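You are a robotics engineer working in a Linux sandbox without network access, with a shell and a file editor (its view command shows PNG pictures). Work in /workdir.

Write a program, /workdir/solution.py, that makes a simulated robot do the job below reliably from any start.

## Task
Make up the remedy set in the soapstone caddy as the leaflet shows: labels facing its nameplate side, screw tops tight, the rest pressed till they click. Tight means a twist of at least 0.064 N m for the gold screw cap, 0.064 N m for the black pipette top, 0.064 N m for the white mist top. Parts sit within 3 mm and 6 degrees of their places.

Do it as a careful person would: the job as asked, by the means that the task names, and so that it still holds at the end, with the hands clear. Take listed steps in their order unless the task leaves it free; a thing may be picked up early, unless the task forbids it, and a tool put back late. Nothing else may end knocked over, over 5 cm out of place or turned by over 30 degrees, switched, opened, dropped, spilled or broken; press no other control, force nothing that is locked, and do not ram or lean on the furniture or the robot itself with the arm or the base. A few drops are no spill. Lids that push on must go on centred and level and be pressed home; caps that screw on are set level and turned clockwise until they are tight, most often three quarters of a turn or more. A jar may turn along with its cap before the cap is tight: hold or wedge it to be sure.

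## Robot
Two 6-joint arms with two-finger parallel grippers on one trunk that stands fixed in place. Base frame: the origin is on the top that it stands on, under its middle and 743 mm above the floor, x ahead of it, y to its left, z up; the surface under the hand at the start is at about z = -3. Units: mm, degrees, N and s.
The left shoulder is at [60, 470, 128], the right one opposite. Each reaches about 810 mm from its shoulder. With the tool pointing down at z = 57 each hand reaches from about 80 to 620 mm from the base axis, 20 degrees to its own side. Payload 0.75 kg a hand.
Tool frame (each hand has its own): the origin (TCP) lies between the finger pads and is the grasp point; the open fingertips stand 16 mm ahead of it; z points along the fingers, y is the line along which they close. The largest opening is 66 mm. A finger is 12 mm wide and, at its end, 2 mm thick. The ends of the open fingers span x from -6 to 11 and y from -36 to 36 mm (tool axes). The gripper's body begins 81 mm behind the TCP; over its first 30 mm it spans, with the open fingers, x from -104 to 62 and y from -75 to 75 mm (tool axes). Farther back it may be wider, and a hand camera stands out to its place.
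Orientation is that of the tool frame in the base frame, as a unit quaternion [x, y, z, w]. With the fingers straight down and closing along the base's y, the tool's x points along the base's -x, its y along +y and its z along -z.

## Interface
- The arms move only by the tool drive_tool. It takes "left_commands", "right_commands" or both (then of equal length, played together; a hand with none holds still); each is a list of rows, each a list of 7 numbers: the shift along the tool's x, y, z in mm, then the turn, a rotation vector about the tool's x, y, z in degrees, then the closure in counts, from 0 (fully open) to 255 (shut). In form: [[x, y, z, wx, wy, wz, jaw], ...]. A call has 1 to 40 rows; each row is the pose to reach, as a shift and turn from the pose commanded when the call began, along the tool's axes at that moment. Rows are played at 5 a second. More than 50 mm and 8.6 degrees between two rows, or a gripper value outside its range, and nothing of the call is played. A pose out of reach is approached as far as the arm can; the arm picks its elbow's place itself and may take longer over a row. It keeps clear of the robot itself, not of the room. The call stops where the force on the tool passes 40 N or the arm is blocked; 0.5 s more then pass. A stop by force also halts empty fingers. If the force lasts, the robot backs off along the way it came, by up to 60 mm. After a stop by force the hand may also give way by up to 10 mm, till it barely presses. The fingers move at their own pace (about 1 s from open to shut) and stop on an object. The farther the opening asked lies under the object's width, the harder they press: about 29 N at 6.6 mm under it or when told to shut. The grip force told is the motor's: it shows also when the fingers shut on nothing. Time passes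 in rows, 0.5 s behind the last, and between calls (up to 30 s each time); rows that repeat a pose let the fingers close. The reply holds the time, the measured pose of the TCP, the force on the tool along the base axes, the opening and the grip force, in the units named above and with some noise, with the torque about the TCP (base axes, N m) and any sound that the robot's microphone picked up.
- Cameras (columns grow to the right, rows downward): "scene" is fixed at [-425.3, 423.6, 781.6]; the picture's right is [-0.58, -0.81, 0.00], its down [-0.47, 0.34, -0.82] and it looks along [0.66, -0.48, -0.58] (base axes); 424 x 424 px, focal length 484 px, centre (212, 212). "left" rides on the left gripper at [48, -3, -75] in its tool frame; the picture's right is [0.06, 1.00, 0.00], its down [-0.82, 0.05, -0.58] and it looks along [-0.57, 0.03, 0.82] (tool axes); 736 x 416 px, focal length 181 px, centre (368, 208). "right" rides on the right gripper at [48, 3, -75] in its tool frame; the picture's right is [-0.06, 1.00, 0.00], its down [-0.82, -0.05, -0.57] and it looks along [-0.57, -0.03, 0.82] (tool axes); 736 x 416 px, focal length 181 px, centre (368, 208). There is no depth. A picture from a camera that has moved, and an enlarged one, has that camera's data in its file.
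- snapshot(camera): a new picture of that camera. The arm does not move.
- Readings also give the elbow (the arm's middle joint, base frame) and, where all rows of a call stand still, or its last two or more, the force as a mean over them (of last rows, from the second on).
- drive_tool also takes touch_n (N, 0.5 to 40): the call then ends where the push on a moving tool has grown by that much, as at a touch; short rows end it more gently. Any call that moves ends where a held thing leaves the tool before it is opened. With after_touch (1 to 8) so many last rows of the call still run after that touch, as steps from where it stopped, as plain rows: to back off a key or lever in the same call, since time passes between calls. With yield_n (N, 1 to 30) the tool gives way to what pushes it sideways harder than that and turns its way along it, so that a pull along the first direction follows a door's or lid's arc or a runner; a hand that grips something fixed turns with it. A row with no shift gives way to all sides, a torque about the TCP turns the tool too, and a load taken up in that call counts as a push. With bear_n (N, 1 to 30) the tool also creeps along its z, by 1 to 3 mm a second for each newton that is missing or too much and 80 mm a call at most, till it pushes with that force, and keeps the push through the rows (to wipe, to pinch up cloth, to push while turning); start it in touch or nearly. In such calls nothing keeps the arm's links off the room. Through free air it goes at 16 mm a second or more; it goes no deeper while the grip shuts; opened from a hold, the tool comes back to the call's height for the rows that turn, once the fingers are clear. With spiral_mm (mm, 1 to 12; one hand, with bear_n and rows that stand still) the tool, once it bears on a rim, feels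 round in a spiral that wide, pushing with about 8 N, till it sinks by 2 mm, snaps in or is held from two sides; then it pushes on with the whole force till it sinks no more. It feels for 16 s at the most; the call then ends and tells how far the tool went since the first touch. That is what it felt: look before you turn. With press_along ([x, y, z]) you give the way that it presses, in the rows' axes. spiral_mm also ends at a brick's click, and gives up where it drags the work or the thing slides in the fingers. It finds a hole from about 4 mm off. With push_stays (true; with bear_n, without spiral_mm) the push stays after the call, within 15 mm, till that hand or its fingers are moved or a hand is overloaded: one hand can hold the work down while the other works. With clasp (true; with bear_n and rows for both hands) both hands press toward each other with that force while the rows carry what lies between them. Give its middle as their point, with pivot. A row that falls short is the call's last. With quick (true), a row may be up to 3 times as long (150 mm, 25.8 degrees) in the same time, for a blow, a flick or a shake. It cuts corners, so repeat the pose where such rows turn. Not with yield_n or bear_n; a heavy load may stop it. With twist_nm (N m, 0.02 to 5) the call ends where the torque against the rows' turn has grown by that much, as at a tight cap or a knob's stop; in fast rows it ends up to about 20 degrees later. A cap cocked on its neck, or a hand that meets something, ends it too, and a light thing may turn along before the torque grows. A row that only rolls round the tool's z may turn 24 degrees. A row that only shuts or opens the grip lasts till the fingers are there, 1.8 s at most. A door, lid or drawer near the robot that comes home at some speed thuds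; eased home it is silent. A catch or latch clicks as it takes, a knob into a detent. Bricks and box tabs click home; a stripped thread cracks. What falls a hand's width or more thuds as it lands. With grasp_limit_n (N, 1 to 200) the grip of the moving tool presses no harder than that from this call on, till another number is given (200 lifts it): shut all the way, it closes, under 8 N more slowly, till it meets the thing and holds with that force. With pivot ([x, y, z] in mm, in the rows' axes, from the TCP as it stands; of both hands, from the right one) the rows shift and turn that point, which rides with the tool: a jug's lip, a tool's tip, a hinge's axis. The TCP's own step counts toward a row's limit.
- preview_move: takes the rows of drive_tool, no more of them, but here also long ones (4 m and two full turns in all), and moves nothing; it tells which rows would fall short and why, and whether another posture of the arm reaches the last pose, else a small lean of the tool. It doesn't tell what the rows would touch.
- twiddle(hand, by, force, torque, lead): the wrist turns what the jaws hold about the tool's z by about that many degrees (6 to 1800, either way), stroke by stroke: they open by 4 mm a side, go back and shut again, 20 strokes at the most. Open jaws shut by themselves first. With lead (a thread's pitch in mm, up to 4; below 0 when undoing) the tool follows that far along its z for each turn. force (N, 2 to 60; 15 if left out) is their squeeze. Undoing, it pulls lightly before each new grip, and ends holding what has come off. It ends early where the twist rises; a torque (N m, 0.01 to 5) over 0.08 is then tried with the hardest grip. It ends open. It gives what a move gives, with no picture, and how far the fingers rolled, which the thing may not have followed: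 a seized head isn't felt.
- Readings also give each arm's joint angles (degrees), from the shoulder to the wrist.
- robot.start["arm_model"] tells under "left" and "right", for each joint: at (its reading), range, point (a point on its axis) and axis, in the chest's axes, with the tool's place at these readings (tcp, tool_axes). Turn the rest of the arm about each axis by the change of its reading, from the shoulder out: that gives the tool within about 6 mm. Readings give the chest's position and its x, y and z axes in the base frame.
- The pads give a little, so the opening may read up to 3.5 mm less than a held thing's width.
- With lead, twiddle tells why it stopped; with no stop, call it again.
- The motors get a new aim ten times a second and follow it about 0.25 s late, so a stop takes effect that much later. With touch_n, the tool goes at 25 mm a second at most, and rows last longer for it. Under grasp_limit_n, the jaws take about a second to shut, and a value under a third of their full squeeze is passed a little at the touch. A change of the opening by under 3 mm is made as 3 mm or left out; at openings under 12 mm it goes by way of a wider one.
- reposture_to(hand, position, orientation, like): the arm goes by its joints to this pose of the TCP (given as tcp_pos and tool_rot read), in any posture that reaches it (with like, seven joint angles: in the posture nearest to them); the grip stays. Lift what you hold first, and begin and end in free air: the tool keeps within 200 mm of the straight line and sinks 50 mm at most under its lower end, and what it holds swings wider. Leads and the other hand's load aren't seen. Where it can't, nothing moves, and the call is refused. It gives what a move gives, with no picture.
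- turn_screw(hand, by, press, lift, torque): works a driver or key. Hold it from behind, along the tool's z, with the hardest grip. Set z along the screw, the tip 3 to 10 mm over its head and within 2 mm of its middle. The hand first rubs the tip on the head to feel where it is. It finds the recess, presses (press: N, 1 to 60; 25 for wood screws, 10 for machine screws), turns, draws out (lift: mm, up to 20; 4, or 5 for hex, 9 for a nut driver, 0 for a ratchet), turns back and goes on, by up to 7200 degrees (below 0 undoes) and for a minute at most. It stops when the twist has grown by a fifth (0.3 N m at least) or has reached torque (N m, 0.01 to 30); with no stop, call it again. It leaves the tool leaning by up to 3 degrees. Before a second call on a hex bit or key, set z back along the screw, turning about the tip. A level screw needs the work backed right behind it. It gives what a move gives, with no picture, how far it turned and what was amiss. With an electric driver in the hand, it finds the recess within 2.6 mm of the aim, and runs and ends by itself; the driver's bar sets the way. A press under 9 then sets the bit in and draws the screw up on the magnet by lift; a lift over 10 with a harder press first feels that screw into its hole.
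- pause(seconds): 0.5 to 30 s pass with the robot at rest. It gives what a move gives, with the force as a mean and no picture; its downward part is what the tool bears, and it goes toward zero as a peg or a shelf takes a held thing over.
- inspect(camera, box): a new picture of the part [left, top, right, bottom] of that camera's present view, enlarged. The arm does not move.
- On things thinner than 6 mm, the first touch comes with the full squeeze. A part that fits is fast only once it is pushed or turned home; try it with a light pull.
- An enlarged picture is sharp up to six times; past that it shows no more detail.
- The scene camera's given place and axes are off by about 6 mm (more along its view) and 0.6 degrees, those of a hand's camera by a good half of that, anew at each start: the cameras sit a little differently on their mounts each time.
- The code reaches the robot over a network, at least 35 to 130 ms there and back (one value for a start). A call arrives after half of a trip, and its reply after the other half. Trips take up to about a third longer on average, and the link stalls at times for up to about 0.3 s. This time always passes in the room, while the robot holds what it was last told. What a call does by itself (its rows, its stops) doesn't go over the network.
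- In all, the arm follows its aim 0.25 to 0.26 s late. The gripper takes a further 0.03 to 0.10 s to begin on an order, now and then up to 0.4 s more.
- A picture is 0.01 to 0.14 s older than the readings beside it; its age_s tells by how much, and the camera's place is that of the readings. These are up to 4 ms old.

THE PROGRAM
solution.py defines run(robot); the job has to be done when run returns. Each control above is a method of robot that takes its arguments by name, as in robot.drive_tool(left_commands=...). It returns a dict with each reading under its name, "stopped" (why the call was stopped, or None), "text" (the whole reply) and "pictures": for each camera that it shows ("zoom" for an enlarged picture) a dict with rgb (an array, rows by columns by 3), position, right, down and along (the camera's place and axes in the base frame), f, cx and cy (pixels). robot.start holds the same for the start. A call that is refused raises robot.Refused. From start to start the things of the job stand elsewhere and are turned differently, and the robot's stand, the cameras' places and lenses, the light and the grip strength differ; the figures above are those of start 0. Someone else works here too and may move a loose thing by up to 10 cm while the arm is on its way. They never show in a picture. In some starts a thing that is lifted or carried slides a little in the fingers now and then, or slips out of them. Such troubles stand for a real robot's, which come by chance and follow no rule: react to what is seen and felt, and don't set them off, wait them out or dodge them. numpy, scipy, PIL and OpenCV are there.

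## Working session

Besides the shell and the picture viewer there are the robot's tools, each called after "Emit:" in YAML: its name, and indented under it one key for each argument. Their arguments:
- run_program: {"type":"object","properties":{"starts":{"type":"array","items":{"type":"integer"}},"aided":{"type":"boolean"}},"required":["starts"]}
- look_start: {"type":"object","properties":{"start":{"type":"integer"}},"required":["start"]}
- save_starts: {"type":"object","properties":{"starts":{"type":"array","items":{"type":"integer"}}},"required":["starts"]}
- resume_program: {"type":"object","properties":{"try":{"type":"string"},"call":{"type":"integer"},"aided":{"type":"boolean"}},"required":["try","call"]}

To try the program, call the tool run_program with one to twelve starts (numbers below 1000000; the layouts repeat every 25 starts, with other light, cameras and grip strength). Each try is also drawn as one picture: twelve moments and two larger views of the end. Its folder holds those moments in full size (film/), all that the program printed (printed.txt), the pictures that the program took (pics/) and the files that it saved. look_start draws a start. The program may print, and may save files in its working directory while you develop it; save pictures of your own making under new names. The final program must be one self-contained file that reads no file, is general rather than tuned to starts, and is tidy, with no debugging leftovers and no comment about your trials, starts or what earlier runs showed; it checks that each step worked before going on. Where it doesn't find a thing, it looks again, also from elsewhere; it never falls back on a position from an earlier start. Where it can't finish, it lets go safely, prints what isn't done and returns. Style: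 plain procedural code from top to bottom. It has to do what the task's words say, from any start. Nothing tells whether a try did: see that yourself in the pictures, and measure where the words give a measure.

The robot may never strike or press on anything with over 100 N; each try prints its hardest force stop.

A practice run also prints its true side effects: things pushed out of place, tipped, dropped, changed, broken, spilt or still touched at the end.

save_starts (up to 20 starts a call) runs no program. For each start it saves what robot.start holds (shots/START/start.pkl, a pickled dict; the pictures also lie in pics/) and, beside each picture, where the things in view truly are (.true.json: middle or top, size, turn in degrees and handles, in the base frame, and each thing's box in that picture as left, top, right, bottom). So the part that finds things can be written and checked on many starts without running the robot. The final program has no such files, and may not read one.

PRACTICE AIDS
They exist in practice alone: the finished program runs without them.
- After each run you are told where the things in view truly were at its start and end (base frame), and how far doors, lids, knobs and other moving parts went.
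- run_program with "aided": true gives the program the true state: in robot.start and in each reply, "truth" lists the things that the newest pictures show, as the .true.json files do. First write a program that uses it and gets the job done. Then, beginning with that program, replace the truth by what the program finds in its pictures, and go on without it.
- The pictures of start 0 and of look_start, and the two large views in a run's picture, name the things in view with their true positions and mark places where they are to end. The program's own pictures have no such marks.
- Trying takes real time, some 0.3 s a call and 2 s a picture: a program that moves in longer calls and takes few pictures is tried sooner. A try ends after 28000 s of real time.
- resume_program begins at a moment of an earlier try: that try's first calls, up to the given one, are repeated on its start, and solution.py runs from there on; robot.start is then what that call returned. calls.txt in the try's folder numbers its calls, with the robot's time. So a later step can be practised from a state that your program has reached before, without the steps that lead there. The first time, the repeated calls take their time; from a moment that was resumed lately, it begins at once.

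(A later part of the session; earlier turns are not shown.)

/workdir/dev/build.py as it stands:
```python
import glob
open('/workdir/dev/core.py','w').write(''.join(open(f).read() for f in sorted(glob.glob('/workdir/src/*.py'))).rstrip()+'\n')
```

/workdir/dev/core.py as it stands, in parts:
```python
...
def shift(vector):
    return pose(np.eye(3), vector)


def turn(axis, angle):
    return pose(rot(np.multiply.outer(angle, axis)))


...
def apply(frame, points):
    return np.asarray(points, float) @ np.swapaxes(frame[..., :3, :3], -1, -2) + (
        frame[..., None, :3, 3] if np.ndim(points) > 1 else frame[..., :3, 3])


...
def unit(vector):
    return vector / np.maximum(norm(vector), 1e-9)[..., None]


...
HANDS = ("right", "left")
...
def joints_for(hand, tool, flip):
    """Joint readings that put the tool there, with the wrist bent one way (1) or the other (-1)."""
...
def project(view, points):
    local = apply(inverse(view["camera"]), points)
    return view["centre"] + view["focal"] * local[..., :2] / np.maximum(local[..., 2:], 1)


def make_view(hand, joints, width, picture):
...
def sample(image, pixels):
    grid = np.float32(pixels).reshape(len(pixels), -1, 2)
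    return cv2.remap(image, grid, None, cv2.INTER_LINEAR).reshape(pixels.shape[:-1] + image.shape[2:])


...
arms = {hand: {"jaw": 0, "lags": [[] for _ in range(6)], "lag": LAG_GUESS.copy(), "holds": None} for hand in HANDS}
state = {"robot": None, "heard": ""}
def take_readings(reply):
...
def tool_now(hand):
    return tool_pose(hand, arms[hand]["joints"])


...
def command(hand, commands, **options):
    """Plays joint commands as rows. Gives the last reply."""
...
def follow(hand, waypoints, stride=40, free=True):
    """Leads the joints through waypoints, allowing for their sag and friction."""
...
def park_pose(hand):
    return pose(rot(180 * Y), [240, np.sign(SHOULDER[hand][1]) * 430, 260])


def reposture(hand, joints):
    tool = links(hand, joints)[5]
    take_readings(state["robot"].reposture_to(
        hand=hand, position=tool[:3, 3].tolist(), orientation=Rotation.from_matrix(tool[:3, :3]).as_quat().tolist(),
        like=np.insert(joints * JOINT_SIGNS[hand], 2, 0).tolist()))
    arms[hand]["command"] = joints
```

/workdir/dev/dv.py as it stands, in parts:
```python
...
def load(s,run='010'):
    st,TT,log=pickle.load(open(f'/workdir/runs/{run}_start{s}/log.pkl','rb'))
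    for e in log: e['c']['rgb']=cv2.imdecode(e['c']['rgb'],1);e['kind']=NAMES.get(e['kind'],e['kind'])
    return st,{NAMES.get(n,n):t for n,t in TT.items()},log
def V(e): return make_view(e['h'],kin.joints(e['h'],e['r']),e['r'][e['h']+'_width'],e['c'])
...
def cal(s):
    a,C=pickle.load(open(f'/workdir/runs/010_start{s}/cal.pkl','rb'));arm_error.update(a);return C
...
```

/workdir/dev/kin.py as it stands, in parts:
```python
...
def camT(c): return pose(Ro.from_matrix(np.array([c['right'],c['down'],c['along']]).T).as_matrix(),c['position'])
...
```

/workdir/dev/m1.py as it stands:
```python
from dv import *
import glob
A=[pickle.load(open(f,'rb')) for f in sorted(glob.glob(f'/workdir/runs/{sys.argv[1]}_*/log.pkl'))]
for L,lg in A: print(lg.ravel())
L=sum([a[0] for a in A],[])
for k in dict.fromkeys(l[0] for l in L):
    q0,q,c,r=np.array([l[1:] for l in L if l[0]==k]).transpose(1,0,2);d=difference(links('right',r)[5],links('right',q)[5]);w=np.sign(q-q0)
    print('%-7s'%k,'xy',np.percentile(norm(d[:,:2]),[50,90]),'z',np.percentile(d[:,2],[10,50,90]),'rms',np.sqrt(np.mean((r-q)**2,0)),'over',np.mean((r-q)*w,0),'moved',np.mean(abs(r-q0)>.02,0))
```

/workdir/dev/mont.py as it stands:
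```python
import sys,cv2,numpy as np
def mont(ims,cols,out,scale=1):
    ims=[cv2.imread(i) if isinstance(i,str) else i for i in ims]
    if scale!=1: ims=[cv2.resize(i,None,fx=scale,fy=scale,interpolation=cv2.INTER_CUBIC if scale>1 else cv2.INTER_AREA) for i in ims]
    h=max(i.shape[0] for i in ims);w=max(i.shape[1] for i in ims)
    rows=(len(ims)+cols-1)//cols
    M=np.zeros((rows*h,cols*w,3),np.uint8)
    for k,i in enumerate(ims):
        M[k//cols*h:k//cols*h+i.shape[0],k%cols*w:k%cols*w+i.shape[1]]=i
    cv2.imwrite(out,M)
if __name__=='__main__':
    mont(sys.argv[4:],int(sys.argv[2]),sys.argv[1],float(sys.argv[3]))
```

```bash
cd /workdir/dev; python3 m1.py 011
```

```text
[ -3.52   0.    -3.6    0.     1.55  -0.06   1.48  -0.47  -0.34   0.74   0.31  -0.56   5.42   5.6   -2.4    3.42  -8.66 -22.84  -8.78 -11.23 -12.8   -0.51  -3.27  -0.51]
[ 0.04  0.   -0.21  0.    0.09  0.2  -0.48 -0.1   0.05  0.1  -0.17 -0.11 -0.07  0.72 -0.22  0.    0.    0.32 -0.31 -0.2   0.07 -0.   -0.17  0.  ]
[ 0.07  0.   -0.06  0.    0.14  0.19 -0.51 -0.11  0.05  0.11 -0.2  -0.11 -0.08  0.51 -0.17  0.05  0.22  0.21 -0.21 -0.   -0.09  0.   -0.27 -0.  ]
big     xy [1.36 2.87] z [-1.21  0.01  1.32] rms [2.49 0.73 1.99 6.8  5.62 8.3 ] over [-0.53 -0.24 -0.27 -1.64  0.33 -2.26] moved [1. 1. 1. 1. 1. 1.]
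wait    xy [1.24 3.05] z [-1.11  0.04  1.61] rms [2.5  0.7  1.98 6.84 5.65 8.31] over [-0.64 -0.27 -0.64 -1.6  -1.47 -2.34] moved [0.73 0.77 0.9  0.93 0.87 0.83]
fix0    xy [1.09 2.7 ] z [-0.72  0.19  1.59] rms [2.52 0.58 1.71 3.05 4.8  5.06] over [-0.55 -0.09 -0.39 -0.69 -1.04 -1.4 ] moved [0.7  0.8  0.9  0.87 0.97 0.83]
fix1    xy [0.86 2.74] z [-1.47 -0.08  1.36] rms [2.49 0.54 1.65 0.94 4.21 3.17] over [-0.53 -0.08 -0.4  -0.22 -0.95 -0.86] moved [0.7  0.8  0.8  0.83 0.83 0.93]
fix2    xy [0.71 2.37] z [-0.72 -0.    1.02] rms [2.5  0.54 1.65 0.55 3.74 2.46] over [-0.53 -0.11 -0.31 -0.09 -0.86 -0.64] moved [0.63 0.7  0.87 0.83 0.87 0.73]
down20  xy [0.89 1.83] z [-1.5  -0.01  2.1 ] rms [2.17 0.86 1.33 1.71 3.19 2.11] over [-0.45  0.02 -0.31  0.22 -0.75 -0.34] moved [0.67 0.97 1.   0.87 1.   0.87]
down4   xy [0.56 1.27] z [-0.95 -0.33  1.89] rms [2.01 0.42 1.41 1.72 2.98 4.98] over [-0.42 -0.08 -0.37  0.21 -0.67  0.41] moved [0.6  0.93 1.   0.83 1.   0.77]
down4f  xy [0.75 1.6 ] z [-1.53 -0.24  0.87] rms [1.6  0.39 1.43 1.83 3.17 1.85] over [-0.35 -0.04 -0.38  0.23 -0.73 -0.32] moved [0.53 0.87 0.97 0.8  1.   0.7 ]
side2   xy [0.85 2.1 ] z [-1.14  0.26  1.  ] rms [1.55 0.42 1.51 0.54 3.03 3.43] over [-0.34  0.03 -0.35  0.1  -0.57  0.22] moved [0.9  0.93 0.97 0.8  0.93 0.83]
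sfix0   xy [0.91 2.02] z [-1.16  0.22  1.37] rms [1.36 0.25 1.53 1.61 2.91 1.81] over [-0.3  -0.02 -0.37  0.25 -0.69 -0.28] moved [0.73 0.83 0.93 0.8  0.9  0.73]
sfix1   xy [0.77 2.53] z [-1.24  0.2   0.74] rms [1.31 0.43 1.61 0.51 2.64 2.4 ] over [-0.3   0.05 -0.39 -0.09 -0.57 -0.02] moved [0.5  0.8  0.8  0.8  0.97 0.73]
```

```bash
cd /workdir/dev; python3 - <<'E'
from dv import *
L,_=pickle.load(open('/workdir/runs/011_start100/log.pkl','rb'))
for i,l in enumerate(L):
    if abs(l[4]-l[3]).max()>4: break
print(i)
for l in L[max(0,i-1):i+3]: print(*l)
E
head -5 ../runs/011_start100/calls.txt; mv ../runs/011_start100/log.pkl ../runs/011_start100/bad.pkl; python3 m1.py 011
```

```text
88
sfix1 [ 45.51  11.63  99.97  34.61  38.66 -54.99] [ 45.46  11.71  99.77  34.44  38.76 -54.96] [ 45.39  11.54  99.1   34.33  38.93 -54.55] [ 45.47  11.62  99.92  33.82  39.   -54.15]
big [ 45.47  11.62  99.92  33.82  39.   -54.15] [57.33 27.44 61.12  0.   91.44 52.65] [57.61 27.13 60.47 -0.08 91.61 52.89] [54.82 24.06 69.87  7.04 80.5  28.92]
wait [54.82 24.06 69.87  7.04 80.5  28.92] [57.33 27.44 61.12  0.   91.44 52.65] [57.61 27.13 60.47 -0.08 91.61 52.89] [54.88 24.14 69.71  6.97 80.7  29.13]
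fix0 [54.88 24.14 69.71  6.97 80.7  29.13] [57.33 27.44 61.12  0.   91.44 52.65] [58.21 27.94 58.45 -1.46 94.83 57.21] [56.08 24.44 69.48  5.04 82.45 33.89]
1 1.5 s reposture_to
2 4.2 s drive_tool
3 5.0 s drive_tool
4 5.9 s drive_tool
5 6.9 s drive_tool
[ 0.04  0.   -0.21  0.    0.09  0.2  -0.48 -0.1   0.05  0.1  -0.17 -0.11 -0.07  0.72 -0.22  0.    0.    0.32 -0.31 -0.2   0.07 -0.   -0.17  0.  ]
[ 0.07  0.   -0.06  0.    0.14  0.19 -0.51 -0.11  0.05  0.11 -0.2  -0.11 -0.08  0.51 -0.17  0.05  0.22  0.21 -0.21 -0.   -0.09  0.   -0.27 -0.  ]
big     xy [1.14 1.76] z [-0.84 -0.16  1.08] rms [0.14 0.16 0.28 0.33 0.36 0.48] over [ 0.02 -0.09 -0.19 -0.18 -0.27 -0.2 ] moved [1. 1. 1. 1. 1. 1.]
wait    xy [1.06 1.94] z [-0.85 -0.02  0.98] rms [0.17 0.11 0.22 0.25 0.21 0.4 ] over [-0.12 -0.06 -0.12 -0.18 -0.16 -0.28] moved [0.75 0.7  0.85 0.9  0.85 0.85]
fix0    xy [0.93 1.52] z [-0.57  0.08  1.21] rms [0.15 0.19 0.22 0.23 0.2  0.4 ] over [-0.07  0.06  0.08  0.02  0.1  -0.1 ] moved [0.6  0.75 0.95 0.95 0.95 0.8 ]
fix1    xy [0.86 1.49] z [-1.47  0.01  1.38] rms [0.15 0.12 0.16 0.15 0.21 0.29] over [-0.05  0.05  0.03  0.    0.03 -0.12] moved [0.7  0.7  0.85 0.8  0.85 0.9 ]
fix2    xy [0.95 1.9 ] z [-0.72 -0.    1.03] rms [0.13 0.09 0.21 0.22 0.17 0.29] over [-0.04  0.01  0.13 -0.02 -0.02 -0.05] moved [0.7  0.7  0.85 0.9  0.85 0.75]
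down20  xy [0.8  1.26] z [-1.33 -0.07  0.87] rms [0.12 0.14 0.2  0.28 0.22 0.31] over [-0.03  0.06 -0.03 -0.09 -0.05 -0.12] moved [0.5  0.95 1.   0.85 1.   0.8 ]
down4   xy [0.47 0.96] z [-0.85 -0.4   0.99] rms [0.1  0.11 0.23 0.24 0.22 0.27] over [-0.02  0.02 -0.05 -0.07 -0.05 -0.13] moved [0.45 0.9  1.   0.85 1.   0.75]
down4f  xy [0.48 1.08] z [-1.03 -0.24  0.75] rms [0.09 0.13 0.21 0.25 0.2  0.32] over [-0.03  0.02 -0.01 -0.07 -0.01 -0.09] moved [0.4  0.85 1.   0.8  1.   0.6 ]
side2   xy [0.78 1.34] z [-1.05  0.26  0.93] rms [0.12 0.09 0.13 0.27 0.17 0.27] over [-0.02  0.01  0.04  0.1   0.12  0.07] moved [0.9  1.   1.   0.85 0.95 0.85]
sfix0   xy [0.91 1.31] z [-0.96  0.14  0.97] rms [0.1  0.08 0.16 0.21 0.19 0.31] over [-0.02  0.03  0.07  0.04 -0.   -0.06] moved [0.7  0.9  0.95 0.8  1.   0.65]
sfix1   xy [0.77 1.86] z [-0.43  0.26  0.75] rms [0.1  0.1  0.15 0.22 0.19 0.26] over [-0.02  0.05  0.08  0.06  0.08 -0.02] moved [0.5  0.9  0.85 0.85 0.95 0.75]
```

```bash
cd /workdir; sed -n '88,93p' runs/011_start100/calls.txt; sed -n '88,92p' runs/011_start101/calls.txt; cat > solution.py <<'E'
def run(robot):
    print(robot.start['text'][:900]); print([k for k in robot.start])
E
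```

```text
88 107.0 s drive_tool
89 108.0 s drive_tool
90 111.1 s drive_tool
91 111.9 s drive_tool
92 113.8 s drive_tool
93 115.7 s drive_tool
88 105.1 s drive_tool
89 106.0 s drive_tool
90 109.6 s drive_tool
91 110.4 s drive_tool
92 111.3 s drive_tool
```

Emit:
resume_program:
  try: "011_start100"
  call: 90

```text
start 100: the program ran to its end; ended at 111 s after 0 calls; force stops 0; side effects: none; picture: runs/012_start100/film.png
truly, at the start (base frame, mm): soapstone caddy middle [305.0, -83.0, 14.0], turned -90.0 degrees; blue square bottle middle [352.0, 285.0, 38.0], turned -92.0 degrees; green square bottle middle [378.0, 3.0, 30.0], turned 69.0 degrees; red square bottle middle [117.0, -126.0, 30.0], turned -32.0 degrees; open balm tin middle [270.0, 218.0, 17.0], turned -92.0 degrees; roller ball insert middle [206.0, -470.0, 4.0], turned -138.0 degrees; gold screw cap middle [202.0, -173.0, 9.0], turned 33.0 degrees; black pipette top middle [291.0, -421.0, 17.0], turned -84.0 degrees; white mist top middle [345.0, -363.0, 56.0], turned -90.0 degrees; red dust cap middle [192.0, -111.0, 10.0], turned 55.0 degrees; orange tin lid middle [537.0, -417.0, 3.0], turned 119.0 degrees; bottle board middle [310.0, 216.0, 1.0], turned -92.0 degrees; leaflet middle [559.0, -119.0, 129.0], turned -76.0 degrees; cap holder middle [303.0, -363.0, 28.0], turned -90.0 degrees; purple cloth middle [533.0, 321.0, 15.0], its own corners [[562.0, 361.0, -1.0], [602.0, 238.0, -3.0], [521.0, 346.0, 37.0], [491.0, 421.0, -3.0]], 27% lying open
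truly, at the end (base frame, mm): soapstone caddy middle [305.0, -83.0, 14.0], turned -90.0 degrees; blue square bottle middle [352.0, 285.0, 38.0], turned -92.0 degrees; green square bottle middle [378.0, 3.0, 30.0], turned 69.0 degrees; red square bottle middle [117.0, -126.0, 30.0], turned -32.0 degrees; open balm tin middle [270.0, 218.0, 17.0], turned -92.0 degrees; roller ball insert middle [206.0, -470.0, 4.0], turned -138.0 degrees; gold screw cap middle [202.0, -173.0, 9.0], turned 33.0 degrees; black pipette top middle [291.0, -421.0, 17.0], turned -84.0 degrees; white mist top middle [345.0, -363.0, 56.0], turned -90.0 degrees; red dust cap middle [192.0, -111.0, 10.0], turned 55.0 degrees; orange tin lid middle [537.0, -417.0, 3.0], turned 119.0 degrees; leaflet middle [559.0, -119.0, 129.0], turned -76.0 degrees; bottle board middle [310.0, 216.0, 1.0], turned -92.0 degrees; cap holder middle [303.0, -363.0, 28.0], turned -90.0 degrees; purple cloth middle [533.0, 321.0, 15.0], its own corners [[562.0, 361.0, -1.0], [602.0, 238.0, -3.0], [521.0, 346.0, 37.0], [491.0, 421.0, -3.0]], 27% lying open
time_s: 111.1
left_tcp_pos: [362.7, 51.9, 220.2]
left_tool_rot: [-0.014, 1.0, 0.006, 0.004]
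left_contact_force: [5.5, 5.4, 3.3]
left_ft_torque: [-0.89, 0.17, 0.02]
left_width: 64.8
left_grip_force: 0.0
left_joint angles: [54.4, 37.9, 0.0, 34.3, -0.8, 108.1, 55.7]
left_elbow: [194.9, 282.0, 327.8]
right_tcp_pos: [325.5, -51.2, 159.7]
right_tool_rot: [-0.216, 0.973, 0.078, -0.005]
right_contact_force: [-14.2, -24.7, -8.0]
right_ft_torque: [1.06, -0.6, 0.17]
right_width: 65.9
right_grip_force: 0.1
right_joint angles: [54.8, 24.1, 0.0, 69.9, 7.0, 80.5, 28.9]
right_elbow: [162.2, -326.1, 378.0]
right hand out of reach, approached as far as the arm can: row 13 (row 13: the arm would meet the other arm; short by 4.0 mm and 7.0 degrees)
right joints allow a turn about the tool's z of: [140.0, -200.0]
chest position: [0.1, 0.1, 128.0]
chest axes: [[1.0, 0.0, 0.0], [0.0, 1.0, 0.0], [0.0, 0.0, 1.0]
['stopped', 'text', 'time_s', 'left_tcp_pos', 'left_tool_rot', 'left_contact_force', 'left_ft_torque', 'left_width', 'left_grip_force', 'left_joint angles', 'left_elbow', 'right_tcp_pos', 'right_tool_rot', 'right_contact_force', 'right_ft_torque', 'right_width', 'right_grip_force', 'right_joint angles', 'right_elbow', 'right hand out of reach, approached as far as the arm can', "right joints allow a turn about the tool's z of", 'chest position', 'chest axes', 'pictures', 'arm_model']
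```

```bash
cd /workdir
cat > solution.py <<'E'
import sys,pickle; sys.path.insert(0,'/workdir/dev')
from core import *
def run(robot):
    state['robot']=robot;take_readings(robot.start);h='right';a=arms[h];L=[]
    for g in HANDS: reposture(g,joints_for(g,park_pose(g),1))
    q=joints_for(h,shift([330,-60,160])@turn(Z,40)@turn(Y,180),1)
    follow(h,[q]);c0=a['command']
    def log(k): L.append((k,a['command']-c0,a['joints']-c0))
    log('big')
    for i in range(3): take_readings(robot.pause(seconds=.5));log('pause')
    for i in range(3): command(h,[c0]);log('same')
    for j in (0,2,3,4):
        for d in list(np.arange(1,11)*.08)+list(.8-np.arange(1,21)*.08):
            command(h,[c0+np.eye(6)[j]*d*(1.5 if j==2 else 1)]);log('j%d'%j)
        command(h,[c0])
    pickle.dump(L,open('log.pkl','wb'))
E
```

```text
(no output)
```

Emit:
run_program:
  starts: [101]
  aided: true

```text
start 101: the program ran to its end; ended at 106 s after 133 calls; force stops 0; side effects: none; picture: runs/013_start101/film.png
truly, at the start (base frame, mm): soapstone caddy middle [321.0, -105.0, 14.0], turned -92.0 degrees; blue square bottle middle [395.0, 239.0, 38.0], turned -92.0 degrees; green square bottle middle [515.0, 189.0, 30.0], turned -135.0 degrees; red square bottle middle [318.0, 239.0, 38.0], turned 161.0 degrees; open balm tin middle [313.0, 171.0, 17.0], turned -92.0 degrees; roller ball insert middle [340.0, -530.0, 4.0], turned -100.0 degrees; gold screw cap middle [545.0, -493.0, 9.0], turned -54.0 degrees; black pipette top middle [440.0, -217.0, 13.0], turned -158.0 degrees; white mist top middle [398.0, -374.0, 56.0], turned -90.0 degrees; red dust cap middle [361.0, -484.0, 18.0], turned -96.0 degrees; orange tin lid middle [300.0, -410.0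, 11.0], turned -136.0 degrees; yellow t-shirt middle [349.0, 451.0, 31.0], its own corners (two of the hem, then the upper outer ends) [[288.0, 448.0, -2.0], [345.0, 454.0, -2.0], [383.0, 358.0, -2.0], [305.0, 521.0, -2.0]], the middle of its top edge [432.0, 437.0, -2.0], 19% lying open; purple cloth middle [577.0, 312.0, 15.0], its own corners [[607.0, 352.0, -1.0], [647.0, 230.0, -3.0], [565.0, 336.0, 37.0], [535.0, 412.0, -3.0]], 27% lying open; cap holder middle [356.0, -375.0, 28.0], turned -90.0 degrees; bottle board middle [353.0, 170.0, 1.0], turned -92.0 degrees
truly, at the end (base frame, mm): soapstone caddy middle [321.0, -105.0, 14.0], turned -92.0 degrees; blue square bottle middle [395.0, 239.0, 38.0], turned -92.0 degrees; green square bottle middle [515.0, 189.0, 30.0], turned -135.0 degrees; red square bottle middle [318.0, 239.0, 38.0], turned 161.0 degrees; open balm tin middle [313.0, 171.0, 17.0], turned -92.0 degrees; roller ball insert middle [340.0, -530.0, 4.0], turned -100.0 degrees; gold screw cap middle [545.0, -493.0, 9.0], turned -54.0 degrees; black pipette top middle [440.0, -217.0, 13.0], turned -158.0 degrees; white mist top middle [398.0, -374.0, 56.0], turned -90.0 degrees; red dust cap middle [361.0, -484.0, 18.0], turned -96.0 degrees; orange tin lid middle [300.0, -410.0, 11.0], turned -136.0 degrees; yellow t-shirt middle [349.0, 451.0, 31.0], its own corners (two of the hem, then the upper outer ends) [[288.0, 448.0, -2.0], [345.0, 454.0, -2.0], [383.0, 358.0, -2.0], [305.0, 521.0, -2.0]], the middle of its top edge [432.0, 437.0, -2.0], 19% lying open; bottle board middle [353.0, 170.0, 1.0], turned -92.0 degrees; leaflet middle [617.0, -63.0, 129.0], turned -87.0 degrees; cap holder middle [356.0, -375.0, 28.0], turned -90.0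 degrees; purple cloth middle [577.0, 312.0, 15.0], its own corners [[607.0, 352.0, -1.0], [647.0, 230.0, -3.0], [565.0, 336.0, 37.0], [535.0, 412.0, -3.0]], 27% lying open
```

```bash
cd /workdir/dev; python3 - <<'E'
from dv import *
L=pickle.load(open('/workdir/runs/013_start101/log.pkl','rb'))
for l in L[:7]: print(l[0],l[2])
for j in (0,2,3,4):
    A=np.array([l[2] for l in L if l[0]=='j%d'%j]);print(j,np.int32(np.round(A[:,j]*100)),'others',np.ptp(A,axis=0))
E
```

```text
big [-0.11  0.12  1.16 -0.11  0.13  0.11]
pause [-0.08  0.5   0.53  0.02  0.11  0.08]
pause [-0.08  0.5   0.53  0.02  0.11  0.08]
pause [-0.08  0.5   0.53  0.02  0.11  0.08]
same [-0.08  0.5   0.53  0.02  0.11  0.08]
same [-0.08  0.5   0.53  0.02  0.11  0.08]
same [-0.08  0.5   0.53  0.02  0.11  0.08]
0 [ -8  -7  -4   3  13  21  30  51  60  77  77  77  68  67  61  54  41  36  23  21  -1   0  -6 -10 -18 -18 -48 -56 -66 -73] others [1.5  0.13 0.29 0.24 0.14 0.3 ]
2 [ 32  43  58  78  79  83  83  93 117 123 123 125 124 108 106 102  98  71  66  66  69  69  17  17  -5  -5 -16 -53 -60 -64] others [0.11 0.07 1.89 0.15 0.5  0.13]
3 [  9   9   9   9   9  32  32  32  51  51  51  51  51  51  51  51  48  47  47  30  29  29 -30 -30 -30 -30 -30 -30 -30 -90] others [0.05 0.07 0.36 1.41 0.2  0.09]
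4 [ 20  20  18  19  19  19  19  19  92  92  92  92  91  91  91  91  28  22  22  22  22  22  22 -40 -40 -40 -40 -40 -44 -84] others [0.04 0.05 0.38 0.35 1.76 0.02]
```

```bash
cd /workdir/dev; python3 - <<'E'
from dv import *
L=pickle.load(open('/workdir/runs/013_start101/log.pkl','rb'))
for j in (0,2,3,4):
    A=np.array([l[2] for l in L if l[0]=='j%d'%j]);print('series',j)
    for k in range(6):
        if np.ptp(A[:,k])>.12: print(' ',k,' '.join('%d'%x for x in np.round(A[:,k]*100)))
E
```

```text
series 0
  0 -8 -7 -4 3 13 21 30 51 60 77 77 77 68 67 61 54 41 36 23 21 -1 0 -6 -10 -18 -18 -48 -56 -66 -73
  1 50 50 48 48 48 51 46 51 56 57 57 57 56 56 59 59 58 57 58 58 57 57 56 56 55 55 58 58 59 57
  2 53 53 57 56 55 54 60 47 44 43 43 43 44 45 45 45 47 47 43 43 44 44 35 35 34 34 32 31 33 33
  3 2 9 8 9 12 11 11 1 -9 -11 -11 -11 0 -1 0 1 13 11 10 9 11 1 1 0 0 0 9 13 10 8
  4 11 11 13 11 11 9 14 12 13 12 12 12 11 12 10 10 12 12 12 12 11 11 22 22 22 22 22 19 21 23
  5 8 -20 -19 -21 -22 -12 -3 4 3 1 1 1 -9 -9 -11 -20 -17 -19 -18 -19 -11 3 1 1 -1 -1 -11 -10 -9 -11
series 2
  2 32 43 58 78 79 83 83 93 117 123 123 125 124 108 106 102 98 71 66 66 69 69 17 17 -5 -5 -16 -53 -60 -64
  3 -1 1 1 0 2 4 4 0 1 -1 -1 1 12 14 14 12 10 10 10 10 8 8 9 9 10 10 7 10 10 11
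  4 20 19 2 -17 17 19 19 11 -9 0 0 30 29 31 31 10 7 17 20 20 12 12 22 22 18 18 11 23 33 10
  5 0 0 -1 -1 2 12 12 11 12 8 8 9 8 12 12 9 9 8 8 8 8 8 12 12 9 9 8 8 8 7
series 3
  2 -26 -26 -26 -26 5 5 5 5 6 6 6 10 10 10 10 10 9 6 6 5 4 4 4 4 4 5 5 5 5 8
  3 9 9 9 9 9 32 32 32 51 51 51 51 51 51 51 51 48 47 47 30 29 29 -30 -30 -30 -30 -30 -30 -30 -90
  4 9 9 9 9 8 9 9 9 6 6 6 1 1 1 1 1 14 19 19 17 16 16 16 16 16 17 17 17 17 21
series 4
  2 8 8 23 26 26 26 26 26 27 27 27 27 27 26 25 25 25 27 27 27 27 27 27 47 47 47 47 47 44 45
  3 -23 -23 -19 0 0 0 0 0 0 0 0 0 0 12 11 11 11 11 11 11 11 11 11 -17 -17 -17 -17 -17 -19 -17
  4 20 20 18 19 19 19 19 19 92 92 92 92 91 91 91 91 28 22 22 22 22 22 22 -40 -40 -40 -40 -40 -44 -84
```

```bash
cd /workdir; cat > solution.py <<'E'
import sys,pickle; sys.path.insert(0,'/workdir/dev')
from core import *
def run(robot):
    state['robot']=robot;take_readings(robot.start);h='right';a=arms[h];L=[]
    for g in HANDS: reposture(g,joints_for(g,park_pose(g),1))
    q=joints_for(h,shift([330,-60,160])@turn(Z,40)@turn(Y,180),1)
    follow(h,[q]);c0=a['command'];I=np.eye(6)
    def log(k): L.append((k,a['command']-c0,a['joints']-c0))
    for j in (0,3,4):
        for d in list(np.arange(1,9)*.08)+list(.64-np.arange(1,13)*.08):
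            c=c0+I[j]*d;command(h,[c+3*I[5],c,c,c]);log('roll%d'%j)
        command(h,[c0])
    for i in range(12): command(h,[c0+3*I[5],c0,c0,c0]);log('rollonly')
    for i in range(12): command(h,[c0+2*I[4],c0+I[4],c0,c0,c0]);log('j5wiggle')
    e=np.array([1,-4,2,1,1,1])
    for i in range(12): command(h,[c0+e,c0+e,c0+e/2,c0+e/4,c0+e/8,c0,c0,c0]);log('approach')
    for d in list(np.arange(1,9)*.08)+list(.64-np.arange(1,13)*.08):
        reposture(h,c0+I[4]*d);log('repo4')
    pickle.dump(L,open('log.pkl','wb'))
E
cat > dev/m2.py <<'E'
from dv import *
L=pickle.load(open(f'/workdir/runs/{sys.argv[1]}/log.pkl','rb'))
for j in dict.fromkeys(l[0] for l in L):
    A=np.array([l[2]-l[1] for l in L if l[0]==j]);print('series',j)
    for k in range(6): print(' ',k,' '.join('%d'%x for x in np.round(A[:,k]*100)) if np.ptp(A[:,k])>.06 else '=%d'%(A[0,k]*100))
E
```

```text
(no output)
```

Emit:
run_program:
  starts: [101]
  aided: true

```text
start 101: the program ran to its end; ended at 166 s after 122 calls; force stops 0; side effects: none; picture: runs/014_start101/film.png
truly, at the start (base frame, mm): soapstone caddy middle [321.0, -105.0, 14.0], turned -92.0 degrees; blue square bottle middle [395.0, 239.0, 38.0], turned -92.0 degrees; green square bottle middle [515.0, 189.0, 30.0], turned -135.0 degrees; red square bottle middle [318.0, 239.0, 38.0], turned 161.0 degrees; open balm tin middle [313.0, 171.0, 17.0], turned -92.0 degrees; roller ball insert middle [340.0, -530.0, 4.0], turned -100.0 degrees; gold screw cap middle [545.0, -493.0, 9.0], turned -54.0 degrees; black pipette top middle [440.0, -217.0, 13.0], turned -158.0 degrees; white mist top middle [398.0, -374.0, 56.0], turned -90.0 degrees; red dust cap middle [361.0, -484.0, 18.0], turned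 -96.0 degrees; orange tin lid middle [300.0, -410.0, 11.0], turned -136.0 degrees; yellow t-shirt middle [349.0, 451.0, 31.0], its own corners (two of the hem, then the upper outer ends) [[288.0, 448.0, -2.0], [345.0, 454.0, -2.0], [383.0, 358.0, -2.0], [305.0, 521.0, -2.0]], the middle of its top edge [432.0, 437.0, -2.0], 19% lying open; purple cloth middle [577.0, 312.0, 15.0], its own corners [[607.0, 352.0, -1.0], [647.0, 230.0, -3.0], [565.0, 336.0, 37.0], [535.0, 412.0, -3.0]], 27% lying open; cap holder middle [356.0, -375.0, 28.0], turned -90.0 degrees; bottle board middle [353.0, 170.0, 1.0], turned -92.0 degrees
truly, at the end (base frame, mm): soapstone caddy middle [321.0, -105.0, 14.0], turned -92.0 degrees; blue square bottle middle [395.0, 239.0, 38.0], turned -92.0 degrees; green square bottle middle [515.0, 189.0, 30.0], turned -135.0 degrees; red square bottle middle [318.0, 239.0, 38.0], turned 161.0 degrees; open balm tin middle [313.0, 171.0, 17.0], turned -92.0 degrees; roller ball insert middle [340.0, -530.0, 4.0], turned -100.0 degrees; gold screw cap middle [545.0, -493.0, 9.0], turned -54.0 degrees; black pipette top middle [440.0, -217.0, 13.0], turned -158.0 degrees; white mist top middle [398.0, -374.0, 56.0], turned -90.0 degrees; red dust cap middle [361.0, -484.0, 18.0], turned -96.0 degrees; orange tin lid middle [300.0, -410.0, 11.0], turned -136.0 degrees; yellow t-shirt middle [349.0, 451.0, 31.0], its own corners (two of the hem, then the upper outer ends) [[288.0, 448.0, -2.0], [345.0, 454.0, -2.0], [383.0, 358.0, -2.0], [305.0, 521.0, -2.0]], the middle of its top edge [432.0, 437.0, -2.0], 19% lying open; bottle board middle [353.0, 170.0, 1.0], turned -92.0 degrees; leaflet middle [617.0, -63.0, 129.0], turned -87.0 degrees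; cap holder middle [356.0, -375.0, 28.0], turned -90.0 degrees; purple cloth middle [577.0, 312.0, 15.0], its own corners [[607.0, 352.0, -1.0], [647.0, 230.0, -3.0], [565.0, 336.0, 37.0], [535.0, 412.0, -3.0]], 27% lying open
```

```bash
cd /workdir/dev; python3 m2.py 014_start101
```

```text
series roll0
  0 -16 -9 -9 -6 -14 -10 -4 -10 -2 5 12 9 14 11 4 4 5 10 7 0
  1 49 48 53 54 54 56 63 64 62 63 61 63 65 63 63 64 65 63 63 65
  2 60 42 41 42 42 41 35 35 38 36 39 37 39 37 36 36 36 38 39 37
  3 1 0 -1 -11 7 10 12 12 10 12 12 9 2 -1 18 16 10 -3 19 17
  4 -2 19 15 17 17 19 18 17 15 18 14 20 20 22 22 21 21 22 24 22
  5 1 12 21 11 0 -3 28 18 -10 40 11 -11 32 12 10 -10 10 30 -8 11
series roll3
  0 -20 -20 -20 -8 -8 -7 -1 -5 -4 -5 -3 -4 -3 -3 -1 2 -2 -3 -2 -2
  1 68 64 66 68 69 72 72 73 70 70 68 69 70 70 69 69 68 70 68 68
  2 23 26 25 26 25 26 26 29 36 36 36 38 40 40 39 39 35 33 36 36
  3 3 11 17 7 12 0 -15 -6 -10 10 -12 -4 -3 -2 1 0 20 3 6 13
  4 32 34 35 32 32 -16 -9 -8 -10 -9 -9 -5 -5 -5 -5 4 18 29 3 3
  5 12 18 -2 8 18 8 31 9 30 19 9 2 10 20 21 39 -18 17 14 -8
series roll4
  0 =-1
  1 =69
  2 33 32 32 35 35 35 35 36 37 37 37 34 38 36 37 38 39 36 35 37
  3 0 -7 -1 1 -2 -3 -1 -3 13 12 12 2 -8 1 17 18 -3 9 3 0
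  4 -7 -16 -16 -1 -8 -16 -3 -12 -4 4 12 27 -4 5 14 25 2 16 3 14
  5 21 42 28 18 31 27 31 41 13 -8 -8 31 11 31 10 17 31 2 11 31
series rollonly
  0 =0
  1 =71
  2 =37
  3 -8 -12 7 -12 6 1 1 0 -8 -13 10 9
  4 =-19
  5 42 31 -11 38 18 3 3 18 11 38 10 -1
series j5wiggle
  0 =-2
  1 =71
  2 =37
  3 9 8 8 9 7 7 7 8 1 -3 -2 0
  4 40 71 22 53 33 34 34 65 11 34 33 43
  5 =-1
series approach
  0 10 8 9 9 1 -1 1 10 5 19 13 6
  1 14 40 37 37 43 33 17 17 44 45 48 53
  2 114 73 72 78 63 84 97 103 55 49 54 55
  3 19 43 29 19 18 18 22 18 30 21 21 30
  4 -13 22 31 3 11 9 -6 -9 41 23 13 9
  5 -8 -20 -8 -8 -11 -29 0 -1 -21 2 -11 -9
series repo4
  0 =5
  1 53 53 53 53 54 54 59 60 60 60 69 69 69 68 68 68 70 71 71 71
  2 55 55 55 55 52 52 52 51 51 51 25 24 23 25 25 25 24 26 26 26
  3 30 17 17 17 17 17 17 19 19 19 17 17 -11 -11 -11 -11 -10 -10 -10 -10
  4 1 -4 -12 -20 -26 -34 -5 -4 4 12 32 39 23 25 33 41 -2 -1 7 15
  5 =-9
```

```bash
cd /workdir
cat > solution.py <<'E'
import sys,pickle; sys.path.insert(0,'/workdir/dev')
from dv import *
def run(robot):
    state['robot']=robot;take_readings(robot.start);L=[];cal(101)
    for g in HANDS: reposture(g,joints_for(g,park_pose(g),1))
    follow('left',[joints_for('left',shift([330,230,170])@turn(Z,-90)@turn(Y,180-38),1)])
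    for yaw in (0,90,180):
        follow('right',[joints_for('right',shift([330,-90,170])@turn(Z,yaw)@turn(Y,180),1)]);take_readings(robot.pause(seconds=.5))
        v=make_view('left',arms['left']['joints'],66,robot.inspect(camera='left',box=[188,0,548,203])['pictures']['zoom']);L.append((v,tool_now('right')))
    pickle.dump(L,open('log.pkl','wb'))
E
cat > dev/m3.py <<'E'
from dv import *
L=pickle.load(open('/workdir/runs/015_start101/log.pkl','rb'));ims=[]
for k,(v,T) in enumerate(L):
    ax=Y if k==1 else X;s=1.8
    g=np.indices((600,470)).transpose(1,2,0);P=((g[...,1]-235)/s)[...,None]*ax+(g[...,0]/s-290)[...,None]*Z
    im=np.uint8(255*(sample(v['rgb'],project(v,apply(T,P)))/255)**.55)[:,:,::-1].copy()
    for a in range(-120,121,40):
        for z in range(-280,41,40): cv2.circle(im,(int(235+a*s),int((z+290)*s)),2,(0,255,255) if a and z else (0,0,255),-1)
    if len(sys.argv)>1:
        for *p,r in hand_balls(66): cv2.circle(im,(int(235+np.dot(p,ax)*s),int((p[2]+290)*s)),int(r*s),(0,255,0),1)
    ims.append(im)
mont(ims,3,'/workdir/v/a.png')
E
```

```text
(no output)
```

Emit:
run_program:
  starts: [101]
  aided: true

```text
start 101: the program ran to its end; ended at 20 s after 12 calls; force stops 0; side effects: none; picture: runs/015_start101/film.png
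truly, at the start (base frame, mm): soapstone caddy middle [321.0, -105.0, 14.0], turned -92.0 degrees; blue square bottle middle [395.0, 239.0, 38.0], turned -92.0 degrees; green square bottle middle [515.0, 189.0, 30.0], turned -135.0 degrees; red square bottle middle [318.0, 239.0, 38.0], turned 161.0 degrees; open balm tin middle [313.0, 171.0, 17.0], turned -92.0 degrees; roller ball insert middle [340.0, -530.0, 4.0], turned -100.0 degrees; gold screw cap middle [545.0, -493.0, 9.0], turned -54.0 degrees; black pipette top middle [440.0, -217.0, 13.0], turned -158.0 degrees; white mist top middle [398.0, -374.0, 56.0], turned -90.0 degrees; red dust cap middle [361.0, -484.0, 18.0], turned -96.0 degrees; orange tin lid middle [300.0, -410.0, 11.0], turned -136.0 degrees; yellow t-shirt middle [349.0, 451.0, 31.0], its own corners (two of the hem, then the upper outer ends) [[288.0, 448.0, -2.0], [345.0, 454.0, -2.0], [383.0, 358.0, -2.0], [305.0, 521.0, -2.0]], the middle of its top edge [432.0, 437.0, -2.0], 19% lying open; purple cloth middle [577.0, 312.0, 15.0], its own corners [[607.0, 352.0, -1.0], [647.0, 230.0, -3.0], [565.0, 336.0, 37.0], [535.0, 412.0, -3.0]], 27% lying open; cap holder middle [356.0, -375.0, 28.0], turned -90.0 degrees; bottle board middle [353.0, 170.0, 1.0], turned -92.0 degrees
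truly, at the end (base frame, mm): soapstone caddy middle [321.0, -105.0, 14.0], turned -92.0 degrees; blue square bottle middle [395.0, 239.0, 38.0], turned -92.0 degrees; green square bottle middle [515.0, 189.0, 30.0], turned -135.0 degrees; red square bottle middle [318.0, 239.0, 38.0], turned 161.0 degrees; open balm tin middle [313.0, 171.0, 17.0], turned -92.0 degrees; roller ball insert middle [340.0, -530.0, 4.0], turned -100.0 degrees; gold screw cap middle [545.0, -493.0, 9.0], turned -54.0 degrees; black pipette top middle [440.0, -217.0, 13.0], turned -158.0 degrees; white mist top middle [398.0, -374.0, 56.0], turned -90.0 degrees; red dust cap middle [361.0, -484.0, 18.0], turned -96.0 degrees; orange tin lid middle [300.0, -410.0, 11.0], turned -136.0 degrees; bottle board middle [353.0, 170.0, 1.0], turned -92.0 degrees; yellow t-shirt middle [349.0, 451.0, 31.0], its own corners (two of the hem, then the upper outer ends) [[288.0, 448.0, -2.0], [345.0, 454.0, -2.0], [383.0, 358.0, -2.0], [305.0, 521.0, -2.0]], the middle of its top edge [432.0, 437.0, -2.0], 19% lying open; leaflet middle [617.0, -63.0, 129.0], turned -87.0 degrees; purple cloth middle [577.0, 312.0, 15.0], its own corners [[607.0, 352.0, -1.0], [647.0, 230.0, -3.0], [565.0, 336.0, 37.0], [535.0, 412.0, -3.0]], 27% lying open; cap holder middle [356.0, -375.0, 28.0], turned -90.0 degrees
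```

```bash
cd /workdir/dev; python3 m3.py
```

```text
(no output)
```

View /workdir/v/a.png

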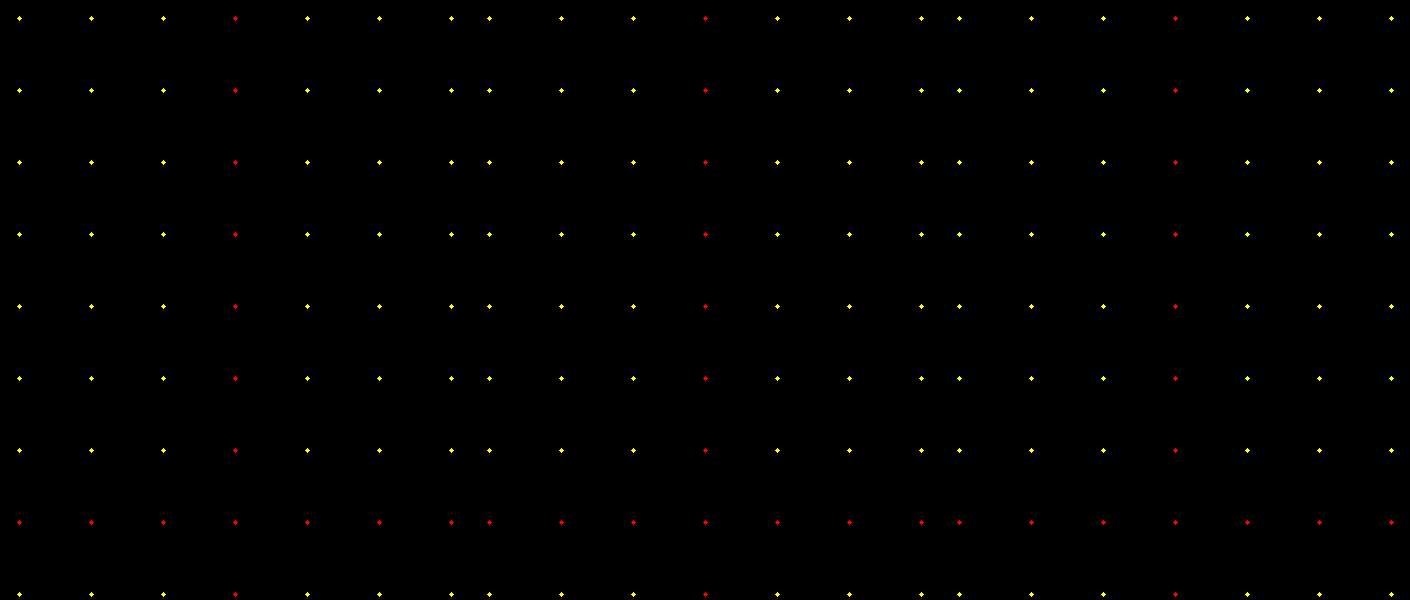

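```bash
cd /workdir; sed -i "s/shift(\[330,230,170\])@turn(Z,-90)@turn(Y,180-38)/shift([330,250,330])@turn(Z,-90)@turn(Y,180-85)/; s/box=\[188,0,548,203\]/box=[208,0,528,181]/" solution.py
```

```text
(no output)
```

Emit:
run_program:
  starts: [101]
  aided: true

```text
start 101: the program ran to its end; ended at 21 s after 12 calls; force stops 0; side effects: none; picture: runs/016_start101/film.png
truly, at the start (base frame, mm): soapstone caddy middle [321.0, -105.0, 14.0], turned -92.0 degrees; blue square bottle middle [395.0, 239.0, 38.0], turned -92.0 degrees; green square bottle middle [515.0, 189.0, 30.0], turned -135.0 degrees; red square bottle middle [318.0, 239.0, 38.0], turned 161.0 degrees; open balm tin middle [313.0, 171.0, 17.0], turned -92.0 degrees; roller ball insert middle [340.0, -530.0, 4.0], turned -100.0 degrees; gold screw cap middle [545.0, -493.0, 9.0], turned -54.0 degrees; black pipette top middle [440.0, -217.0, 13.0], turned -158.0 degrees; white mist top middle [398.0, -374.0, 56.0], turned -90.0 degrees; red dust cap middle [361.0, -484.0, 18.0], turned -96.0 degrees; orange tin lid middle [300.0, -410.0, 11.0], turned -136.0 degrees; yellow t-shirt middle [349.0, 451.0, 31.0], its own corners (two of the hem, then the upper outer ends) [[288.0, 448.0, -2.0], [345.0, 454.0, -2.0], [383.0, 358.0, -2.0], [305.0, 521.0, -2.0]], the middle of its top edge [432.0, 437.0, -2.0], 19% lying open; purple cloth middle [577.0, 312.0, 15.0], its own corners [[607.0, 352.0, -1.0], [647.0, 230.0, -3.0], [565.0, 336.0, 37.0], [535.0, 412.0, -3.0]], 27% lying open; cap holder middle [356.0, -375.0, 28.0], turned -90.0 degrees; bottle board middle [353.0, 170.0, 1.0], turned -92.0 degrees
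truly, at the end (base frame, mm): soapstone caddy middle [321.0, -105.0, 14.0], turned -92.0 degrees; blue square bottle middle [395.0, 239.0, 38.0], turned -92.0 degrees; green square bottle middle [515.0, 189.0, 30.0], turned -135.0 degrees; red square bottle middle [318.0, 239.0, 38.0], turned 161.0 degrees; open balm tin middle [313.0, 171.0, 17.0], turned -92.0 degrees; roller ball insert middle [340.0, -530.0, 4.0], turned -100.0 degrees; gold screw cap middle [545.0, -493.0, 9.0], turned -54.0 degrees; black pipette top middle [440.0, -217.0, 13.0], turned -158.0 degrees; white mist top middle [398.0, -374.0, 56.0], turned -90.0 degrees; red dust cap middle [361.0, -484.0, 18.0], turned -96.0 degrees; orange tin lid middle [300.0, -410.0, 11.0], turned -136.0 degrees; leaflet middle [617.0, -63.0, 129.0], turned -87.0 degrees; bottle board middle [353.0, 170.0, 1.0], turned -92.0 degrees; cap holder middle [356.0, -375.0, 28.0], turned -90.0 degrees; yellow t-shirt middle [349.0, 451.0, 31.0], its own corners (two of the hem, then the upper outer ends) [[288.0, 448.0, -2.0], [345.0, 454.0, -2.0], [383.0, 358.0, -2.0], [305.0, 521.0, -2.0]], the middle of its top edge [432.0, 437.0, -2.0], 19% lying open; purple cloth middle [577.0, 312.0, 15.0], its own corners [[607.0, 352.0, -1.0], [647.0, 230.0, -3.0], [565.0, 336.0, 37.0], [535.0, 412.0, -3.0]], 27% lying open
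```

```bash
cd /workdir/dev; sed -i s/015_/016_/ m3.py; python3 m3.py
```

```text
(no output)
```

View /workdir/v/a.png

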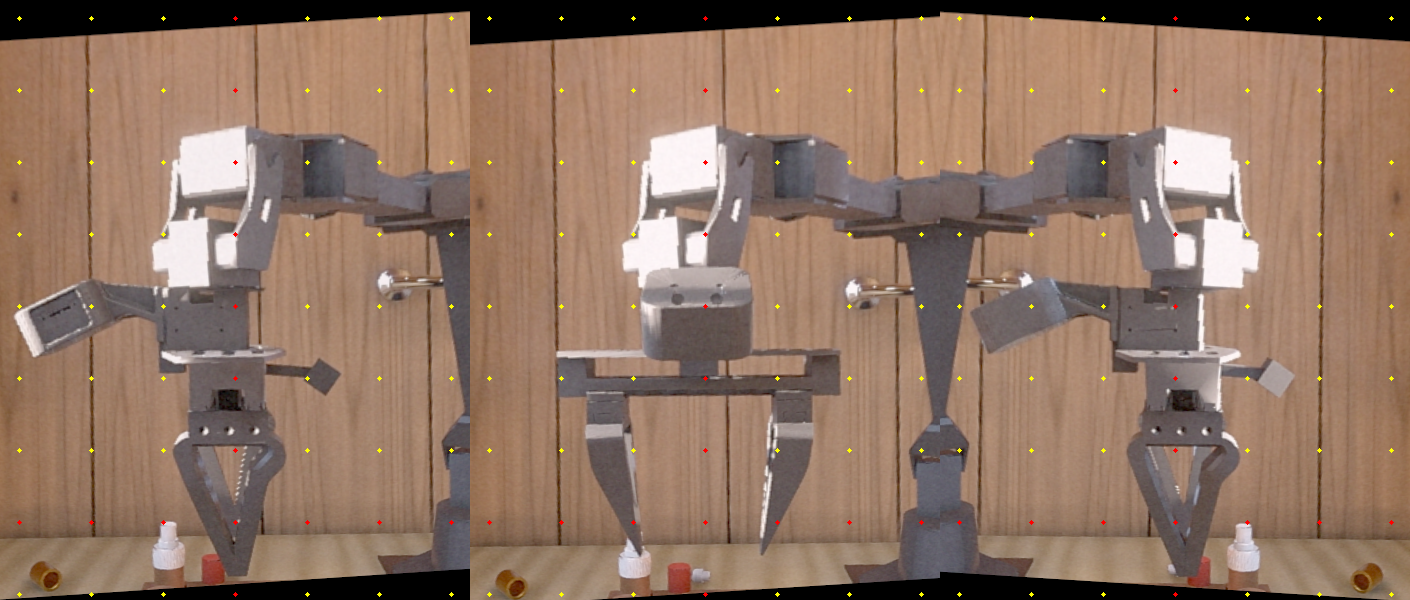

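```bash
cd /workdir/dev; export OPENBLAS_NUM_THREADS=1; (python3 c1.py 100 101 102 103 105 > /tmp/o1 & python3 c1.py 106 107 108 109 111 >/tmp/o2; wait); cat /tmp/o1 /tmp/o2 | grep score | cut -c1-90; cat > o1.py <<'E'
from dv import *
import json
def tri(obs):
    A=0;b=0
    for s,u in obs:
        c=json.load(open(f'/workdir/shots/{s}/pics/000_scene.json'));T=kin.camT(c);d=unit(T[:3,:3]@np.array([u[0]-212,u[1]-212,c['f']]));M=np.eye(3)-np.outer(d,d);A=A+M;b=b+M@T[:3,3]
    return np.linalg.solve(A,b)
print(tri([(2,(290,250)),(5,(289,248))]),tri([(2,(378,90)),(5,(339,100))]),tri([(2,(368,38)),(5,(322,60))]))
st,TT,log=load(107);C=cal(107);g=np.indices((500,920)).transpose(1,2,0)*1.5;P=np.dstack([680-g[...,0],650-g[...,1],0*g[...,0]+C[2,3]+2])
acc=0;W=1e-30
for e in log:
    if e['kind']=='wide':
        v=V(e);u=project(v,P);w=(sample(v['open'],u)>.99)*(unit(v['camera'][:3,3]-P)[...,2])**14;acc=acc+sample(v['rgb'],u)*w[...,None];W=W+w
im=np.uint8(255*(acc/W[...,None]/255)**.8)[:,:,::-1].copy()
for x in range(0,700,100):
    for y in range(-700,700,100): cv2.circle(im,(int((650-y)/1.5),int((680-x)/1.5)),2,(255,255,0) if x and y else (0,0,255),-1)
cv2.imwrite('/workdir/v/a.png',im);print(TT['leaflet'],TT['holder'])
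E
python3 o1.py
```

```text
100 17 19 14.0s score 0.62 [-1.54 -1.19 -1.4   0.    0.   -0.83] misfit [ 5.05 12.08 15.28
101 17 19 13.1s score 0.69 [-3.68 -2.23 -1.75  0.    0.   -0.26] misfit [ 4.15  6.78 12.41
102 19 20 14.6s score 0.66 [-4.43 -0.5  -0.21  0.    0.   -0.17] misfit [ 3.5   5.24 15.47
103 16 20 11.9s score 0.72 [ 3.85 -3.54  0.21  0.    0.   -0.46] misfit [ 4.12 13.24 15.71
105 19 20 14.5s score 0.69 [-4.34 -0.09 -3.33  0.    0.   -0.55] misfit [ 5.7  14.5  16.26
106 16 20 13.1s score 0.63 [-2.65  0.48  0.67  0.    0.   -0.15] misfit [ 5.14  8.85 10.07
107 19 20 13.9s score 0.75 [ 1.96  4.7  -0.04  0.    0.    0.01] misfit [ 4.59  7.9  15.14
108 18 20 13.9s score 0.69 [-4.39  1.82 -0.73  0.    0.    0.15] misfit [5.21 7.14 9.14]
109 18 20 14.4s score 0.65 [ 0.82 -1.97  0.93  0.    0.   -1.06] misfit [ 4.73 12.01 15.04
111 15 19 12.6s score 0.64 [-0.78 -4.69  0.38  0.    0.   -0.9 ] misfit [ 3.14  8.75 13.28
[ -7.96  -2.25 103.75] [-160.31   22.69  589.39] [-132.71   80.52  703.82]
{'name': 'leaflet', 'centre': [578.0, -31.0, 127.0], 'size': [420.0, 193.0, 265.0], 'yaw': -81.0, 'tilt': 0, 'foot_top_z': [-5.0, 260.0]} {'name': 'cap holder', 'centre': [354.0, -365.0, 26.0], 'size': [220.0, 160.0, 62.0], 'yaw': -87.0, 'tilt': 0, 'foot_top_z': [-5.0, 57.0]}
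```

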